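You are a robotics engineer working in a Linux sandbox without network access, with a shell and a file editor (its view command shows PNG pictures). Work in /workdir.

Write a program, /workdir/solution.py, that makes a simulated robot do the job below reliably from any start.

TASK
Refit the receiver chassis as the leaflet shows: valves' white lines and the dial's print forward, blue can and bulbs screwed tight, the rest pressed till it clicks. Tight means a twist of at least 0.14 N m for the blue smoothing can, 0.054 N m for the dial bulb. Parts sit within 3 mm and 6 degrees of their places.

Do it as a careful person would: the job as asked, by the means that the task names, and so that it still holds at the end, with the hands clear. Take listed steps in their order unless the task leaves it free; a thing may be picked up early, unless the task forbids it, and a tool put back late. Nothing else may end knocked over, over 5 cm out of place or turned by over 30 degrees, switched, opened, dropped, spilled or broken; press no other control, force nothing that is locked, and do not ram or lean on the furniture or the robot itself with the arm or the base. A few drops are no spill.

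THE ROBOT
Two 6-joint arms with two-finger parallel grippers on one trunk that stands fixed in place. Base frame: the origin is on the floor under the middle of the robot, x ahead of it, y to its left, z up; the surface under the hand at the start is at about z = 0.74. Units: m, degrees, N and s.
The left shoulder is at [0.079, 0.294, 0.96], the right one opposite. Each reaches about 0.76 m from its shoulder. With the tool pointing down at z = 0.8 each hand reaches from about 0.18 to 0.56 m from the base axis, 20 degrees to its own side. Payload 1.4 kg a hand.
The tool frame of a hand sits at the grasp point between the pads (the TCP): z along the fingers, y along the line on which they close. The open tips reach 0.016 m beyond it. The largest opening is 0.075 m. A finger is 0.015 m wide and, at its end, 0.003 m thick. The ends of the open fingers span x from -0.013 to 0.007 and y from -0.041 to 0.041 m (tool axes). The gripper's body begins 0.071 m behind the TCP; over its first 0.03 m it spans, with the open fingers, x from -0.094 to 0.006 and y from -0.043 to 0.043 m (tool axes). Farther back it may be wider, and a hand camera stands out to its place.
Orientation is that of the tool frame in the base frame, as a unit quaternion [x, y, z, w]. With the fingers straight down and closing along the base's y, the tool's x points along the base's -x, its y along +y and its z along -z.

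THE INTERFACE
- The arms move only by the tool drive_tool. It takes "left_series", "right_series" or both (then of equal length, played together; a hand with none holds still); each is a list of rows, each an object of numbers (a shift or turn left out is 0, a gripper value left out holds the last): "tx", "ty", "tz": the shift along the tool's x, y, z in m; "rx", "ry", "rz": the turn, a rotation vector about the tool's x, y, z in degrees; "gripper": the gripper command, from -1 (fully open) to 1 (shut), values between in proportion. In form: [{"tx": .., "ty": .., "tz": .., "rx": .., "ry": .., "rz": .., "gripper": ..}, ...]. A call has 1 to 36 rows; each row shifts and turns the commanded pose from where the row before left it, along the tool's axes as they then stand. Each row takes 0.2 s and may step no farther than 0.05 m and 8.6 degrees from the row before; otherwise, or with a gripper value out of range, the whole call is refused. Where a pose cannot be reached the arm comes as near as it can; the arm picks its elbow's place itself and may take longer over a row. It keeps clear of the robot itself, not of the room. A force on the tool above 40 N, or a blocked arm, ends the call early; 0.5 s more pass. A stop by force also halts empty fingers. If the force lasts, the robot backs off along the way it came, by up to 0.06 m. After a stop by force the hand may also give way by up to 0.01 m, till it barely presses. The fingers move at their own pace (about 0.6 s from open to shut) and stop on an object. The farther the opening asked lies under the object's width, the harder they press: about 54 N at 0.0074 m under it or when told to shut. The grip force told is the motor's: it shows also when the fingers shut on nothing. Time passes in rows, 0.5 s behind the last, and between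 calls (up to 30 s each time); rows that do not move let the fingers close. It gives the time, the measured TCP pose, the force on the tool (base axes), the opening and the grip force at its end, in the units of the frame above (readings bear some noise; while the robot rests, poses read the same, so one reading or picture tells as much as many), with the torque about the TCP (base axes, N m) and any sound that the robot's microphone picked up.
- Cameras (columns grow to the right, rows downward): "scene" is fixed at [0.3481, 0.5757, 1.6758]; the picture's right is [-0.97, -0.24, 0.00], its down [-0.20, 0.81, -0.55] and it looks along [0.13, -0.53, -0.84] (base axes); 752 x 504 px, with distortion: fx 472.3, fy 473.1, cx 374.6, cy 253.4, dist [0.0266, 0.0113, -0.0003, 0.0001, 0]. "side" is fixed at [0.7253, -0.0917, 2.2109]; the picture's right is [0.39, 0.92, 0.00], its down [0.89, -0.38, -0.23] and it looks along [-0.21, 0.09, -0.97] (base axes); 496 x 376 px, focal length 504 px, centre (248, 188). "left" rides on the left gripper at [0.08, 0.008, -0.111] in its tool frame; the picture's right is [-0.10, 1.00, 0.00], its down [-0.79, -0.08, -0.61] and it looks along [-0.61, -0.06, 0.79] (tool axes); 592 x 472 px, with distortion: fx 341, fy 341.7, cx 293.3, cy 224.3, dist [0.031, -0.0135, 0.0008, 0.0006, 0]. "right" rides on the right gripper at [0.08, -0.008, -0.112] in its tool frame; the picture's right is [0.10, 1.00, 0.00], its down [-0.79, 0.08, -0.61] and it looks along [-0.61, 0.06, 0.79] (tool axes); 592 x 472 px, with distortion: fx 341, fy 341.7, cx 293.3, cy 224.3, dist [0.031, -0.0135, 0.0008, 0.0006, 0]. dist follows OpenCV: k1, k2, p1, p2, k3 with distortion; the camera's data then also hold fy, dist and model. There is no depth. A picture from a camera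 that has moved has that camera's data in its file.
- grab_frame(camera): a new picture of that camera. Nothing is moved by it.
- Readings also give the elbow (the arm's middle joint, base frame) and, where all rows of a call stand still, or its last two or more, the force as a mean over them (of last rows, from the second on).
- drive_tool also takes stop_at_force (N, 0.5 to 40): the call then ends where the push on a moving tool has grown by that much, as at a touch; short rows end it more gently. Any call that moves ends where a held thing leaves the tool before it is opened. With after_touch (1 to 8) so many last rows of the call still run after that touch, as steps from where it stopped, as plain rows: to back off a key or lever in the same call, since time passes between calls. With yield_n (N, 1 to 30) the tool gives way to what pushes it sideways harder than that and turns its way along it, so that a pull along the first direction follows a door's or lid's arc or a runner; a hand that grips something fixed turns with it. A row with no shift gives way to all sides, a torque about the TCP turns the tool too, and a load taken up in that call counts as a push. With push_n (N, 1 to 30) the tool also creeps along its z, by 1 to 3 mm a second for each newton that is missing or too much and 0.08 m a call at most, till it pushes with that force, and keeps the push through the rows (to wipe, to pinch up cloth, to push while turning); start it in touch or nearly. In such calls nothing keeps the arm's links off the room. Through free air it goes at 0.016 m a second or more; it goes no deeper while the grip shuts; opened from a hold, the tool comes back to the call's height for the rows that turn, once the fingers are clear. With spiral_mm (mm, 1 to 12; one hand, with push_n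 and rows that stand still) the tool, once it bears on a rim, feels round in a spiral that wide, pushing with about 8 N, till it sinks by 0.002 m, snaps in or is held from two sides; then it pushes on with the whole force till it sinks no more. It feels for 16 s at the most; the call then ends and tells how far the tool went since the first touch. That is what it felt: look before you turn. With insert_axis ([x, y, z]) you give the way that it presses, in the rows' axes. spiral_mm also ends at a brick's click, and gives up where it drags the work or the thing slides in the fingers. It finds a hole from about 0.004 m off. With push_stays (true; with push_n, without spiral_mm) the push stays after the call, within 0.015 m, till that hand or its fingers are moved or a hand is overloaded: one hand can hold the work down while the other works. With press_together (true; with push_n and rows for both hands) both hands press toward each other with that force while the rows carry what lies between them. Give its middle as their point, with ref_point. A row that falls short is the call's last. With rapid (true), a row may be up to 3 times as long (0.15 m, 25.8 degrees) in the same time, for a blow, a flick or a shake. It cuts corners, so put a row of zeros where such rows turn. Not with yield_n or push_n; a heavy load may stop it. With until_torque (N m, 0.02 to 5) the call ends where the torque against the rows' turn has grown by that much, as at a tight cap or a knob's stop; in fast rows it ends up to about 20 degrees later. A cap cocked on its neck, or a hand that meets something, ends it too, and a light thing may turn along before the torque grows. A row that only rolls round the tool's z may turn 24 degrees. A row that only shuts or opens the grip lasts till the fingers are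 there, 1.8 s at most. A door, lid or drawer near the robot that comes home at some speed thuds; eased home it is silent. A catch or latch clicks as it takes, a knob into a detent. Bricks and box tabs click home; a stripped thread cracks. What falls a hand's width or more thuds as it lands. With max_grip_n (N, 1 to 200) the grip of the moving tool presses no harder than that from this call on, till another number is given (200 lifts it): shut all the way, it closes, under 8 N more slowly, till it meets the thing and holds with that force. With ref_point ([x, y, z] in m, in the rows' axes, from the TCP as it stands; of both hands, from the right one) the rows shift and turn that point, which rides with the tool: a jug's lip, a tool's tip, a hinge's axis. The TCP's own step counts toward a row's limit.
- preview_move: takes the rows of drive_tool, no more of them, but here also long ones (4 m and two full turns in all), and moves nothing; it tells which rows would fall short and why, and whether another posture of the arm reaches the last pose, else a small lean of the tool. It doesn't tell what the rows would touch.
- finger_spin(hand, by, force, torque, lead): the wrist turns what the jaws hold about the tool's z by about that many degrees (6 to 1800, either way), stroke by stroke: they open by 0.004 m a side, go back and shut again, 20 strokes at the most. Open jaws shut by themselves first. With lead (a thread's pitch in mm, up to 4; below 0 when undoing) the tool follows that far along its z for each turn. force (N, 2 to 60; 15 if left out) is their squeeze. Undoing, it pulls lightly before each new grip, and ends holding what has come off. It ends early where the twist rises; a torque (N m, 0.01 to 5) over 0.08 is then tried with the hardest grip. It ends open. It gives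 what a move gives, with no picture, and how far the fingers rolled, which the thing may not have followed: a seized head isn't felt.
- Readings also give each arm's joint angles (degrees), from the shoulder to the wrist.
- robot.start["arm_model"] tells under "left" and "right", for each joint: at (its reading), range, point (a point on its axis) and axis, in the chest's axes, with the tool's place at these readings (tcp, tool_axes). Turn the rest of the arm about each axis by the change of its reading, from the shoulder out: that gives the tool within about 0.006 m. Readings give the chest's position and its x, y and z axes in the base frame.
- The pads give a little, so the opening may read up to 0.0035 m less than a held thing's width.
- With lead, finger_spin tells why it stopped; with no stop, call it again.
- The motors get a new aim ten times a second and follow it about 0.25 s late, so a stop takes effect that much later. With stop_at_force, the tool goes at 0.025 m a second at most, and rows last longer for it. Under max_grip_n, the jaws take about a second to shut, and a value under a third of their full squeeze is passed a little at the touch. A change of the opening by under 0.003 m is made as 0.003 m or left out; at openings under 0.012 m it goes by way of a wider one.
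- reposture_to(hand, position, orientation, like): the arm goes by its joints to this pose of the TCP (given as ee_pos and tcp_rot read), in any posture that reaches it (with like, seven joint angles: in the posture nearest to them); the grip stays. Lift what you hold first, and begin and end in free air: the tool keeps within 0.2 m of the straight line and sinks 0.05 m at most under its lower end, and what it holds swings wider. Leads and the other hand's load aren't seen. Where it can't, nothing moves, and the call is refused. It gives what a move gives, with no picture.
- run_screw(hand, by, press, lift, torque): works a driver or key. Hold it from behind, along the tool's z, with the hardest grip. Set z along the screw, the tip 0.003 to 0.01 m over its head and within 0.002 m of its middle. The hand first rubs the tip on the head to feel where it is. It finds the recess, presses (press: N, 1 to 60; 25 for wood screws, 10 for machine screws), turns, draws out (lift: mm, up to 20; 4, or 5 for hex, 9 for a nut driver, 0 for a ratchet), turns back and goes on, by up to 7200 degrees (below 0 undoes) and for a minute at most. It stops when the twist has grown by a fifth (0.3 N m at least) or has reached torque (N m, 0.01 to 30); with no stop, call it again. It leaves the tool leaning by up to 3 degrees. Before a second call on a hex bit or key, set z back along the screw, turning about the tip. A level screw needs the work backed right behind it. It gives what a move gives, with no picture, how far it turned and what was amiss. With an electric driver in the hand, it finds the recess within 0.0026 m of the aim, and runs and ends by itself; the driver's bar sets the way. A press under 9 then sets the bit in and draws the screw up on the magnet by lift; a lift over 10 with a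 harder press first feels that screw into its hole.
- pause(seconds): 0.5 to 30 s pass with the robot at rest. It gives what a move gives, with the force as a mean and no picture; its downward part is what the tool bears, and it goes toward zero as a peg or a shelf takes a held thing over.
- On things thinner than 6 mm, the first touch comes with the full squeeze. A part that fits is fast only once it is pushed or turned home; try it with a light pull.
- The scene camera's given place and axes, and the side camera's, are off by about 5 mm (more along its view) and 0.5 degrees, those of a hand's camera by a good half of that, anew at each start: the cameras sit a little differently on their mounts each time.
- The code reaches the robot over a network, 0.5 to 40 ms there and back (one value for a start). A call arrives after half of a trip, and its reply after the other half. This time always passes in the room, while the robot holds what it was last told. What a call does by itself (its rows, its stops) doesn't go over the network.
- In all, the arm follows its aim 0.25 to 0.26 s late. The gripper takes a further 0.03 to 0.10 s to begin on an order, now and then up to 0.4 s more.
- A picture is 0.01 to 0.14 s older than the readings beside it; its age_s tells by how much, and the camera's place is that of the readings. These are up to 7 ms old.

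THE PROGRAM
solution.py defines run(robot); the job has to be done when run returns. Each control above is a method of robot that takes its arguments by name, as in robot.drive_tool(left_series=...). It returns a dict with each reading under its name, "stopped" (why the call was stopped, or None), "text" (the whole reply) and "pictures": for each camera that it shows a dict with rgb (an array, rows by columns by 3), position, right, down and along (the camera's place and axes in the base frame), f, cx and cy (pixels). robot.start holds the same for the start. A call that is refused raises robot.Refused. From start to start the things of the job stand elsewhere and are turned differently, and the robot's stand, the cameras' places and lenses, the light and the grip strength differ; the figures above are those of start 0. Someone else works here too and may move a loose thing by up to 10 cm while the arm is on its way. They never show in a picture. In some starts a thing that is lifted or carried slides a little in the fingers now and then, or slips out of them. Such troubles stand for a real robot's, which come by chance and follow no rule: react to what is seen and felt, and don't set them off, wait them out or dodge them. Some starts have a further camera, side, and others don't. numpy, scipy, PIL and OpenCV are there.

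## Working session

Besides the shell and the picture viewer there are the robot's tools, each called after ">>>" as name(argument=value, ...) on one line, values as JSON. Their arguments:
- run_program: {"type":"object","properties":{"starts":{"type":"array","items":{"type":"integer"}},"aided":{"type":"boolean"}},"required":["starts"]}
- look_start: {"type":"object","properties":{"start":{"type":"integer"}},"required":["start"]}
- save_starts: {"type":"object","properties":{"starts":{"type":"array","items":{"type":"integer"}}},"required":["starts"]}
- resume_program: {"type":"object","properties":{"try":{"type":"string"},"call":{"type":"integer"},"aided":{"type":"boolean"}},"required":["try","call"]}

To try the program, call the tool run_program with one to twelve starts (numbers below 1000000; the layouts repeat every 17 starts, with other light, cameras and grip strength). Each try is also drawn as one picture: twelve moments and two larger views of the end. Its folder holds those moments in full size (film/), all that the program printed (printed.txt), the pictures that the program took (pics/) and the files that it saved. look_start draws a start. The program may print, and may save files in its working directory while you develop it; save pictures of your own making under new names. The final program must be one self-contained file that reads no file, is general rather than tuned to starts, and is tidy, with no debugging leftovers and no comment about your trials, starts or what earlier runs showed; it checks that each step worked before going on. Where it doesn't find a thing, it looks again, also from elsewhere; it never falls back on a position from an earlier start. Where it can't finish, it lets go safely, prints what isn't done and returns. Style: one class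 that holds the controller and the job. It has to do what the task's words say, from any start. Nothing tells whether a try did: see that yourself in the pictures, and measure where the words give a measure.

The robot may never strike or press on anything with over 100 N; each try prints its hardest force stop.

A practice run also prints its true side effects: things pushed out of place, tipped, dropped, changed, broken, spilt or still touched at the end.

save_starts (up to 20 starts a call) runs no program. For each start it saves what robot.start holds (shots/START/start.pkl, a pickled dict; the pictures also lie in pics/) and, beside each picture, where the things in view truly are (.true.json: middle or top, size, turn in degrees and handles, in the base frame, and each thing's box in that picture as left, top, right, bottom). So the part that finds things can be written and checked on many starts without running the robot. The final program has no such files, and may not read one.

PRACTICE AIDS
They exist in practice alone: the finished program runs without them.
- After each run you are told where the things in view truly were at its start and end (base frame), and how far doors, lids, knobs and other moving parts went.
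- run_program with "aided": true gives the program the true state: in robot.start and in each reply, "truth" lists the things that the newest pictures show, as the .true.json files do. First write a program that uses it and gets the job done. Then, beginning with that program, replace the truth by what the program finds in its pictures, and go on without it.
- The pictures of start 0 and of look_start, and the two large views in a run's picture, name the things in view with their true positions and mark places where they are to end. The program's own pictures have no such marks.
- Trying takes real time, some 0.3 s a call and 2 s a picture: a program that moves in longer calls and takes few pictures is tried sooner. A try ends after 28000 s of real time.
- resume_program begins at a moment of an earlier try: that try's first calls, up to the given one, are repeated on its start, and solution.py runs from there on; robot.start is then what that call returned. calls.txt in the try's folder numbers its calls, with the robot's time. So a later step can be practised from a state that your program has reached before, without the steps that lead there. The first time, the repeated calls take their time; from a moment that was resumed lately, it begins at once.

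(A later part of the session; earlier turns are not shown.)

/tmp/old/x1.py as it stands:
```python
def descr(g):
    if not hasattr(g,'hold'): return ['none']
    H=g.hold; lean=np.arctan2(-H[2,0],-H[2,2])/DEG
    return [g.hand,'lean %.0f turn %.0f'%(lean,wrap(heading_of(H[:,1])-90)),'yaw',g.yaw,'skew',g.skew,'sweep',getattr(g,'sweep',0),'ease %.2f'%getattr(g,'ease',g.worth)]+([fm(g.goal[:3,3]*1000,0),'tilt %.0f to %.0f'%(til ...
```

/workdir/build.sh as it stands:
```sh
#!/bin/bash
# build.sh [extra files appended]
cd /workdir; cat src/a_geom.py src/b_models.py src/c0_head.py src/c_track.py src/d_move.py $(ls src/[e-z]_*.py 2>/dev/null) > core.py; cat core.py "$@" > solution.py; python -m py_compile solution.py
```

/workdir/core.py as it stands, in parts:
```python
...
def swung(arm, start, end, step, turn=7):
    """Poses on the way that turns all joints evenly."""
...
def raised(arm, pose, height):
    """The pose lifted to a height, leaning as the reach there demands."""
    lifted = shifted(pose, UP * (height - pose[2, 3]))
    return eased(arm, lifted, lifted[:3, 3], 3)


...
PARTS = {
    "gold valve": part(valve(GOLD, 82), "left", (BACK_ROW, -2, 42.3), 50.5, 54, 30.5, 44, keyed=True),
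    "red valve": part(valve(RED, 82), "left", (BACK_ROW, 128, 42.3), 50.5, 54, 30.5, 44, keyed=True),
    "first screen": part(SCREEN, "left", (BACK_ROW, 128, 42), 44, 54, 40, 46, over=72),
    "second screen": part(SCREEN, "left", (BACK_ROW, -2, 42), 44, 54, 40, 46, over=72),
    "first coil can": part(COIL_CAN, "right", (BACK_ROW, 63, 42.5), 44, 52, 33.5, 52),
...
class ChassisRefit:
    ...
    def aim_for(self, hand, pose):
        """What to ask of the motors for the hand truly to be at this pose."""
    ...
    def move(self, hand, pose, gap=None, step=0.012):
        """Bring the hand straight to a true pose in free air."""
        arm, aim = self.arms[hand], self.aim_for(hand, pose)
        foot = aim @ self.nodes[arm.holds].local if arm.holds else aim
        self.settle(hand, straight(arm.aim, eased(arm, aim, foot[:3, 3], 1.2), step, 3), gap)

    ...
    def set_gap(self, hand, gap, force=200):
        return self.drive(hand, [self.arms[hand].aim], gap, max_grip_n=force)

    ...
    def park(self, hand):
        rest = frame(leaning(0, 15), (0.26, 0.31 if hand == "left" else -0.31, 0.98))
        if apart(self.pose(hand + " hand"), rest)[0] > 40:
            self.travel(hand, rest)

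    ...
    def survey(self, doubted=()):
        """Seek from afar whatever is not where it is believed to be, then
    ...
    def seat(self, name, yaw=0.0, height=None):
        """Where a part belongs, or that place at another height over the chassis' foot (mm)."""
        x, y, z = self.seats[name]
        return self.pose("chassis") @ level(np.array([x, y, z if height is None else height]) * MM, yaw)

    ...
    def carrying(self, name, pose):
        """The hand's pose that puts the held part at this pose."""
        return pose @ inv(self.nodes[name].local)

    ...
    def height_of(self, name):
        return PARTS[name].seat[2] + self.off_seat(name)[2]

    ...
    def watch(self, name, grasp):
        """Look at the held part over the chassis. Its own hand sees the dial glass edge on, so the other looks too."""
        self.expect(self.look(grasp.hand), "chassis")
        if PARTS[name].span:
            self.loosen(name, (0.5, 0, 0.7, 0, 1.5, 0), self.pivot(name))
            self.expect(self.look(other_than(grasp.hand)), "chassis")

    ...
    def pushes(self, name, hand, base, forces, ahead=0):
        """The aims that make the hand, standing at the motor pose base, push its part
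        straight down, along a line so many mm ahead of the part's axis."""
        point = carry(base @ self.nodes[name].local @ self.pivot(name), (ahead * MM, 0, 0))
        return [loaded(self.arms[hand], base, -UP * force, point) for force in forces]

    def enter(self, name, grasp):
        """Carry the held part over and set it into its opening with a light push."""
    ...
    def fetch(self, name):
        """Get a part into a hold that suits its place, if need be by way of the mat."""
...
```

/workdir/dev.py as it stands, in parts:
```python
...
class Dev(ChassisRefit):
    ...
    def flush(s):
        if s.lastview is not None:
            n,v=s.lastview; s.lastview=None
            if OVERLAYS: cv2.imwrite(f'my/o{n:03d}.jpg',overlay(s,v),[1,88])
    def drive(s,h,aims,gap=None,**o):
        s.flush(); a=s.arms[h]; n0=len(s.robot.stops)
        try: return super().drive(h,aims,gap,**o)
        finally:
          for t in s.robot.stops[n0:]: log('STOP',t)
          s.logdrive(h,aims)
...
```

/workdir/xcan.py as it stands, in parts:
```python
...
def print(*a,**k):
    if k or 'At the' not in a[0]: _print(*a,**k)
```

```bash
cd /workdir; cat > xt.py <<'EOF'

def run(robot):
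    k=int(os.getcwd().split('start')[-1]); s=Dev(robot); n='dial glass'; s.cur=n
    s.done|=set(PARTS)-{n}; s.survey(); s.fetch(n); g=s.grasp; h=g.hand; a=s.arms[h]
    if k in (3,8):
        s.enter(n,g); base=s.aim_for(h,s.carrying(n,s.seat(n)))
        for peak,ahead in ((20,0),(30,0),(36,0),(42,0),(30,40),(30,-40)):
            s.drive(h,s.pushes(n,h,base,np.r_[np.arange(3,peak,3),peak,peak,peak,peak],ahead)); print(peak,ahead,'F',s.reply[h+'_contact_force'],s.reply['stopped'],repr(s.sounds))
            s.drive(h,s.pushes(n,h,base,np.r_[np.arange(peak,0,-3.5),.5],ahead))
        s.move(h,s.carrying(n,s.seat(n,0,54))); s.watch(n,g); print('lifted to %.1f'%s.height_of(n),s.reply[h+'_contact_force'],repr(s.sounds))
    else:
        goal=s.aim_for(h,s.carrying(n,s.seat(n,0,88))); way=swung(a,raised(a,a.aim,goal[2,3]+.03),raised(a,goal,goal[2,3]+.03),.02)
        s.drive(h,way[:int(len(way)*{4:.15,9:.5,10:.85}[k])])
        a.holds=None; s.set_gap(h,.03); robot.pause(seconds=1); print(repr(s.sounds)); s.park(h)
    s.flush()
EOF
./build.sh dev.py x1.py xt.py
```

```text
(no output)
```

>>> run_program(starts=[3,8,4,9,10], aided=true)

```text
start 3: the program ran to its end; ended at 140 s after 58 calls; force stops 0; side effects: rc dial is still touched; picture: runs/062_start3/film.png
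truly, at the start (base frame, m): receiver chassis middle [0.606, -0.011, 0.784], turned -93.0 degrees; black dial glass middle [0.502, -0.393, 0.774], turned -169.0 degrees; red valve middle [0.507, 0.234, 0.787], turned -70.0 degrees; gold valve middle [0.443, 0.24, 0.787], turned -130.0 degrees; grey valve middle [0.513, 0.3, 0.783], turned -85.0 degrees; glass valve middle [0.577, 0.294, 0.792], turned -110.0 degrees; black valve middle [0.571, 0.228, 0.789], turned -55.0 degrees; cream tuning drum middle [0.449, 0.305, 0.758], turned -95.0 degrees; copper coil can middle [0.58, -0.236, 0.779], turned -90.0 degrees; silver valve screen middle [0.518, 0.414, 0.771], turned -98.0 degrees; copper coil can middle [0.58, -0.302, 0.779], turned -90.0 degrees; silver valve screen middle [0.626, 0.411, 0.771], turned -108.0 degrees; blue smoothing can middle [0.516, -0.302, 0.781], turned -90.0 degrees; green voltage plug middle [0.516, -0.236, 0.758], turned -90.0 degrees; dial bulb middle [0.452, -0.236, 0.761], turned -90.0 degrees; dial bulb middle [0.452, -0.302, 0.761], turned -90.0 degrees
truly, at the end (base frame, m): receiver chassis middle [0.606, -0.011, 0.784], turned -93.0 degrees; black dial glass middle [0.542, -0.008, 0.819], turned -92.0 degrees; red valve middle [0.507, 0.234, 0.787], turned -70.0 degrees; gold valve middle [0.443, 0.24, 0.787], turned -130.0 degrees; grey valve middle [0.513, 0.3, 0.783], turned -85.0 degrees; glass valve middle [0.577, 0.294, 0.792], turned -110.0 degrees; black valve middle [0.571, 0.228, 0.789], turned -55.0 degrees; cream tuning drum middle [0.449, 0.305, 0.758], turned -95.0 degrees; copper coil can middle [0.58, -0.236, 0.779], turned -90.0 degrees; silver valve screen middle [0.518, 0.414, 0.771], turned -98.0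 degrees; copper coil can middle [0.58, -0.302, 0.779], turned -90.0 degrees; silver valve screen middle [0.626, 0.411, 0.771], turned -108.0 degrees; blue smoothing can middle [0.516, -0.302, 0.781], turned -90.0 degrees; green voltage plug middle [0.516, -0.236, 0.758], turned -90.0 degrees; dial bulb middle [0.452, -0.236, 0.761], turned -90.0 degrees; dial bulb middle [0.452, -0.302, 0.761], turned -90.0 degrees
20 0 F [0.8, 1.3, 18.3] None ''
30 0 F [-1.5, 0.6, 26.0] None ''
36 0 F [2.3, 1.9, 30.7] None ''
42 0 F [-0.2, 1.7, -0.6] None ''
30 40 F [1.1, 2.3, 28.5] None ''
30 -40 F [-0.1, -1.0, 25.4] None ''
lifted to 53.4 [2.4, 1.4, -1.4] ''

start 8: the program ran to its end; ended at 142 s after 59 calls; force stops 0; side effects: rc dial is still touched; picture: runs/062_start8/film.png
truly, at the start (base frame, m): receiver chassis middle [0.616, 0.008, 0.784], turned -92.0 degrees; black dial glass middle [0.476, -0.393, 0.774], turned -162.0 degrees; red valve middle [0.56, 0.233, 0.787], turned -62.0 degrees; gold valve middle [0.496, 0.23, 0.787], turned -122.0 degrees; grey valve middle [0.556, 0.299, 0.783], turned -77.0 degrees; glass valve middle [0.62, 0.303, 0.792], turned -102.0 degrees; black valve middle [0.624, 0.237, 0.789], turned -47.0 degrees; cream tuning drum middle [0.492, 0.296, 0.758], turned -87.0 degrees; copper coil can middle [0.587, -0.223, 0.779], turned -90.0 degrees; silver valve screen middle [0.52, 0.382, 0.771], turned -88.0 degrees; copper coil can middle [0.587, -0.289, 0.779], turned -90.0 degrees; silver valve screen middle [0.696, 0.362, 0.771], turned -100.0 degrees; blue smoothing can middle [0.523, -0.29, 0.781], turned -90.0 degrees; green voltage plug middle [0.523, -0.224, 0.758], turned -90.0 degrees; dial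 bulb middle [0.459, -0.224, 0.761], turned -90.0 degrees; dial bulb middle [0.459, -0.29, 0.761], turned -90.0 degrees
truly, at the end (base frame, m): receiver chassis middle [0.616, 0.008, 0.784], turned -92.0 degrees; black dial glass middle [0.552, 0.009, 0.821], turned -91.0 degrees; red valve middle [0.56, 0.233, 0.787], turned -62.0 degrees; gold valve middle [0.496, 0.23, 0.787], turned -122.0 degrees; grey valve middle [0.556, 0.299, 0.783], turned -77.0 degrees; glass valve middle [0.62, 0.303, 0.792], turned -102.0 degrees; black valve middle [0.624, 0.237, 0.789], turned -47.0 degrees; cream tuning drum middle [0.492, 0.296, 0.758], turned -87.0 degrees; copper coil can middle [0.587, -0.223, 0.779], turned -90.0 degrees; silver valve screen middle [0.52, 0.382, 0.771], turned -88.0 degrees; copper coil can middle [0.587, -0.289, 0.779], turned -90.0 degrees; silver valve screen middle [0.696, 0.362, 0.771], turned -100.0 degrees; blue smoothing can middle [0.523, -0.29, 0.781], turned -90.0 degrees; green voltage plug middle [0.523, -0.224, 0.758], turned -90.0 degrees; dial bulb middle [0.459, -0.224, 0.761], turned -90.0 degrees; dial bulb middle [0.459, -0.29, 0.761], turned -90.0 degrees
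20 0 F [1.6, 1.1, 16.9] None ''
30 0 F [0.3, 0.6, 24.6] None ''
36 0 F [3.3, 2.9, 30.7] None ''
42 0 F [2.1, 1.3, 1.2] None ''
30 40 F [2.9, 4.4, 25.6] None ''
30 -40 F [2.7, 0.7, 24.0] None ''
lifted to 52.7 [-3.0, -0.4, -1.9] ''

start 4: the program ran to its end; ended at 78 s after 31 calls; force stops 0; side effects: none; picture: runs/062_start4/film.png
truly, at the start (base frame, m): receiver chassis middle [0.532, 0.009, 0.784], turned -89.0 degrees; black dial glass middle [0.522, -0.401, 0.774], turned -149.0 degrees; red valve middle [0.518, 0.227, 0.787], turned -67.0 degrees; gold valve middle [0.454, 0.228, 0.787], turned -127.0 degrees; grey valve middle [0.52, 0.292, 0.783], turned -82.0 degrees; glass valve middle [0.584, 0.291, 0.792], turned -107.0 degrees; black valve middle [0.582, 0.225, 0.789], turned -52.0 degrees; cream tuning drum middle [0.457, 0.294, 0.758], turned -92.0 degrees; copper coil can middle [0.594, -0.228, 0.779], turned -102.0 degrees; silver valve screen middle [0.495, 0.378, 0.771], turned -117.0 degrees; copper coil can middle [0.58, -0.293, 0.779], turned -102.0 degrees; silver valve screen middle [0.698, 0.261, 0.771], turned -55.0 degrees; blue smoothing can middle [0.518, -0.28, 0.781], turned -102.0 degrees; green voltage plug middle [0.531, -0.215, 0.758], turned -102.0 degrees; dial bulb middle [0.468, -0.202, 0.761], turned -102.0 degrees; dial bulb middle [0.455, -0.267, 0.761], turned -102.0 degrees
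truly, at the end (base frame, m): receiver chassis middle [0.532, 0.009, 0.784], turned -89.0 degrees; black dial glass middle [0.532, -0.356, 0.768], turned -159.0 degrees; red valve middle [0.518, 0.227, 0.787], turned -67.0 degrees; gold valve middle [0.454, 0.228, 0.787], turned -127.0 degrees; grey valve middle [0.52, 0.292, 0.783], turned -82.0 degrees; glass valve middle [0.584, 0.291, 0.792], turned -107.0 degrees; black valve middle [0.582, 0.225, 0.789], turned -52.0 degrees; cream tuning drum middle [0.457, 0.294, 0.758], turned -92.0 degrees; copper coil can middle [0.594, -0.228, 0.779], turned -102.0 degrees; silver valve screen middle [0.495, 0.378, 0.771], turned -117.0 degrees; copper coil can middle [0.58, -0.293, 0.779], turned -102.0 degrees; silver valve screen middle [0.698, 0.261, 0.771], turned -55.0 degrees; blue smoothing can middle [0.518, -0.28, 0.781], turned -102.0 degrees; green voltage plug middle [0.531, -0.215, 0.758], turned -102.0 degrees; dial bulb middle [0.468, -0.202, 0.761], turned -102.0 degrees; dial bulb middle [0.455, -0.267, 0.761], turned -102.0 degrees
'thud'

start 9: the program crashed; ended at 79 s after 29 calls; force stops 0; side effects: none; picture: runs/062_start9/film.png
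truly, at the start (base frame, m): receiver chassis middle [0.563, 0.0, 0.784], turned -89.0 degrees; black dial glass middle [0.569, -0.406, 0.774], turned -162.0 degrees; red valve middle [0.484, 0.235, 0.787], turned -70.0 degrees; gold valve middle [0.42, 0.241, 0.787], turned -130.0 degrees; grey valve middle [0.49, 0.3, 0.783], turned -85.0 degrees; glass valve middle [0.553, 0.294, 0.792], turned -110.0 degrees; black valve middle [0.547, 0.229, 0.789], turned -55.0 degrees; cream tuning drum middle [0.426, 0.306, 0.758], turned -95.0 degrees; copper coil can middle [0.616, -0.221, 0.779], turned -87.0 degrees; silver valve screen middle [0.429, 0.38, 0.771], turned -69.0 degrees; copper coil can middle [0.62, -0.287, 0.779], turned -87.0 degrees; silver valve screen middle [0.689, 0.247, 0.771], turned -87.0 degrees; blue smoothing can middle [0.556, -0.29, 0.781], turned -87.0 degrees; green voltage plug middle [0.553, -0.224, 0.758], turned -87.0 degrees; dial bulb middle [0.489, -0.227, 0.761], turned -87.0 degrees; dial bulb middle [0.492, -0.293, 0.761], turned -87.0 degrees
truly, at the end (base frame, m): receiver chassis middle [0.563, 0.0, 0.784], turned -89.0 degrees; black dial glass middle [0.583, -0.338, 0.751], turned -170.0 degrees; red valve middle [0.484, 0.235, 0.787], turned -70.0 degrees; gold valve middle [0.42, 0.241, 0.787], turned -130.0 degrees; grey valve middle [0.49, 0.3, 0.783], turned -85.0 degrees; glass valve middle [0.553, 0.294, 0.792], turned -110.0 degrees; black valve middle [0.547, 0.229, 0.789], turned -55.0 degrees; cream tuning drum middle [0.426, 0.306, 0.758], turned -95.0 degrees; copper coil can middle [0.616, -0.221, 0.779], turned -87.0 degrees; silver valve screen middle [0.429, 0.38, 0.771], turned -69.0 degrees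; copper coil can middle [0.619, -0.286, 0.779], turned -91.0 degrees; silver valve screen middle [0.689, 0.247, 0.771], turned -87.0 degrees; blue smoothing can middle [0.556, -0.29, 0.781], turned -87.0 degrees; green voltage plug middle [0.553, -0.224, 0.758], turned -87.0 degrees; dial bulb middle [0.489, -0.227, 0.761], turned -87.0 degrees; dial bulb middle [0.492, -0.293, 0.761], turned -87.0 degrees
Traceback (most recent call last):
  File "solution.py", line 2106, in run
    s.drive(h,way[:int(len(way)*{4:.15,9:.5,10:.85}[k])])
    ~~~~~~~^^^^^^^^^^^^^^^^^^^^^^^^^^^^^^^^^^^^^^^^^^^^^^
  File "solution.py", line 1999, in drive
    try: return super().drive(h,aims,gap,**o)
                ~~~~~~~~~~~~~^^^^^^^^^^^^^^^^
  File "solution.py", line 1074, in drive
    self.check_grip(hand)
    ~~~~~~~~~~~~~~~^^^^^^
  File "solution.py", line 1650, in check_grip
    raise Trouble(f"the {name} is not in the fingers")
<run_path>.Trouble: the dial glass is not in the fingers

start 10: the program ran to its end; ended at 87 s after 33 calls; force stops 0; side effects: none; picture: runs/062_start10/film.png
truly, at the start (base frame, m): receiver chassis middle [0.609, 0.003, 0.784], turned -83.0 degrees; black dial glass middle [0.503, -0.406, 0.774], turned -167.0 degrees; red valve middle [0.552, 0.234, 0.787], turned -60.0 degrees; gold valve middle [0.488, 0.228, 0.787], turned -120.0 degrees; grey valve middle [0.545, 0.3, 0.783], turned -75.0 degrees; glass valve middle [0.609, 0.306, 0.792], turned -100.0 degrees; black valve middle [0.615, 0.24, 0.789], turned -45.0 degrees; cream tuning drum middle [0.482, 0.294, 0.758], turned -85.0 degrees; copper coil can middle [0.592, -0.217, 0.779], turned -89.0 degrees; silver valve screen middle [0.435, 0.403,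 0.771], turned -89.0 degrees; copper coil can middle [0.593, -0.283, 0.779], turned -89.0 degrees; silver valve screen middle [0.563, 0.394, 0.771], turned -91.0 degrees; blue smoothing can middle [0.529, -0.284, 0.781], turned -89.0 degrees; green voltage plug middle [0.528, -0.218, 0.758], turned -89.0 degrees; dial bulb middle [0.464, -0.22, 0.761], turned -89.0 degrees; dial bulb middle [0.465, -0.286, 0.761], turned -89.0 degrees
truly, at the end (base frame, m): receiver chassis middle [0.609, 0.003, 0.784], turned -83.0 degrees; black dial glass middle [0.576, -0.075, 0.815], turned -96.0 degrees; red valve middle [0.552, 0.234, 0.787], turned -60.0 degrees; gold valve middle [0.488, 0.228, 0.787], turned -120.0 degrees; grey valve middle [0.545, 0.3, 0.783], turned -75.0 degrees; glass valve middle [0.609, 0.306, 0.792], turned -100.0 degrees; black valve middle [0.615, 0.24, 0.789], turned -45.0 degrees; cream tuning drum middle [0.482, 0.294, 0.758], turned -85.0 degrees; copper coil can middle [0.592, -0.217, 0.779], turned -89.0 degrees; silver valve screen middle [0.435, 0.403, 0.771], turned -89.0 degrees; copper coil can middle [0.593, -0.283, 0.779], turned -89.0 degrees; silver valve screen middle [0.563, 0.394, 0.771], turned -91.0 degrees; blue smoothing can middle [0.529, -0.284, 0.781], turned -89.0 degrees; green voltage plug middle [0.528, -0.218, 0.758], turned -89.0 degrees; dial bulb middle [0.464, -0.22, 0.761], turned -89.0 degrees; dial bulb middle [0.465, -0.286, 0.761], turned -89.0 degrees
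''
```

```bash
cd /workdir; ./build.sh src/zz_run.txt; awk 'length>120' solution.py; python -m pyflakes solution.py 2>/dev/null | head; diff final_057.py solution.py; cp solution.py final_063.py; cp -r src src_063; sync; md5sum solution.py
```

```text
602c602
< def part(shape, hand, seat, rest, rim, width, grip, pad=4, over=0, keyed=False, clicks=True, twist=0.0,
---
> def part(shape, hand, seat, rest, rim, width, grip, pad=4, over=0, span=0, keyed=False, twist=0.0,
611c611,612
< # slides down a valve before it enters; twist: the torque that counts as tight.
---
> # slides down a valve before it enters; span: how far from its middle the two ends enter, where
> # they enter apart; twist: the torque that counts as tight.
627c628
<     "dial glass": part(DIAL, "right", (-73.3, 0, 42), 42, 66, 4, 49, keyed=True, clicks=False, turns=(-90, 90),
---
>     "dial glass": part(DIAL, "right", (-73.3, 0, 42), 42, 66, 4, 49, span=70, keyed=True, turns=(-90, 90),
1189a1191
>         edge_on = view.camera.startswith(self.grasp.hand)
1191c1193
<             if fit and name != self.entered:
---
>             if fit and not (edge_on if PARTS[name].span else name == self.entered):
1706,1707c1708,1711
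<         """Where a part's foot is against its place, in mm along the chassis' axes."""
<         return carry(inv(self.seat(name)), self.pose(name)[:3, 3]) / MM
---
>         """Where a part's foot is against its place, in mm along the chassis' axes; of two ends, the worse one."""
>         ends = np.outer((-1, 1), (0, PARTS[name].span * MM, 0))
>         x, y, z = (carry(inv(self.seat(name)) @ self.pose(name), ends) - ends).T / MM
>         return np.array([max(x, key=abs), y.mean(), z.max()])
1718c1722,1730
<         self.park(other)
---
>         if not PARTS[name].span:
>             self.park(other)
> 
>     def watch(self, name, grasp):
>         """Look at the held part over the chassis. Its own hand sees the dial glass edge on, so the other looks too."""
>         self.expect(self.look(grasp.hand), "chassis")
>         if PARTS[name].span:
>             self.loosen(name, (0.5, 0, 0.7, 0, 1.5, 0), self.pivot(name))
>             self.expect(self.look(other_than(grasp.hand)), "chassis")
1725c1737
<             self.expect(self.look(grasp.hand), "chassis")
---
>             self.watch(name, grasp)
1741c1753
<         if "chassis" not in view.seen or spec.shape is DIAL or apart(node.local, inv(grasp.hold))[0] > 5:
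---
>         if "chassis" not in view.seen or spec.span or apart(node.local, inv(grasp.hold))[0] > 5:
1745c1757
<         self.sounds = ""
---
>         self.sounds, leeway = "", 1 if spec.span else 3
1754c1766
<             self.expect(self.look(hand), "chassis")
---
>             self.watch(name, grasp)
1757c1769,1770
<                 node.local = held
---
>                 if not spec.span:
>                     node.local = held
1759c1772,1773
<             aside, self.entered = np.clip(aside - 0.6 * self.off_seat(name)[:2], -3, 3), None
---
>             aside = np.clip(aside - 0.6 * self.off_seat(name)[:2], -leeway, leeway)
>             self.entered = None
1776,1777c1790,1791
<             if not spec.clicks:
<                 self.expect(self.look(hand), "chassis")
---
>             if spec.span:  # the clips make no click
>                 self.watch(name, grasp)
1851a1866,1881
>     def seat_dial(self, name, grasp):
>         """Press the dial glass down, let go, and see from its face that both its ends are down in their clips."""
>         if not self.press(name, grasp, (14, 20, 25, 29)):
>             self.entered = None  # it is to be lifted out again
>             raise Trouble(f"the {name} does not go down in its clips")
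>         self.leave(name, grasp)
>         view = self.look(other_than(grasp.hand))
>         self.add(name, "chassis", inv(self.pose("chassis")) @ self.seat(name), DIAL)
>         self.loosen(name, (0.5, 5, 7, 5, 1, 0.5), level(middle_of(DIAL)))
>         fit = self.update(view, [name])
>         view.seen[name] = fit.score if fit else 0
>         self.expect(view, name)
>         if np.abs(self.off_seat(name)).max() > 2.5:
>             raise Trouble(f"the {name} does not sit in its clips")
>         self.done.add(name)
> 
1871a1902,1903
>         if spec.span:
>             return self.seat_dial(name, self.grasp)
f2fab65ac68fdf93d886cc20615d29ab  solution.py
```

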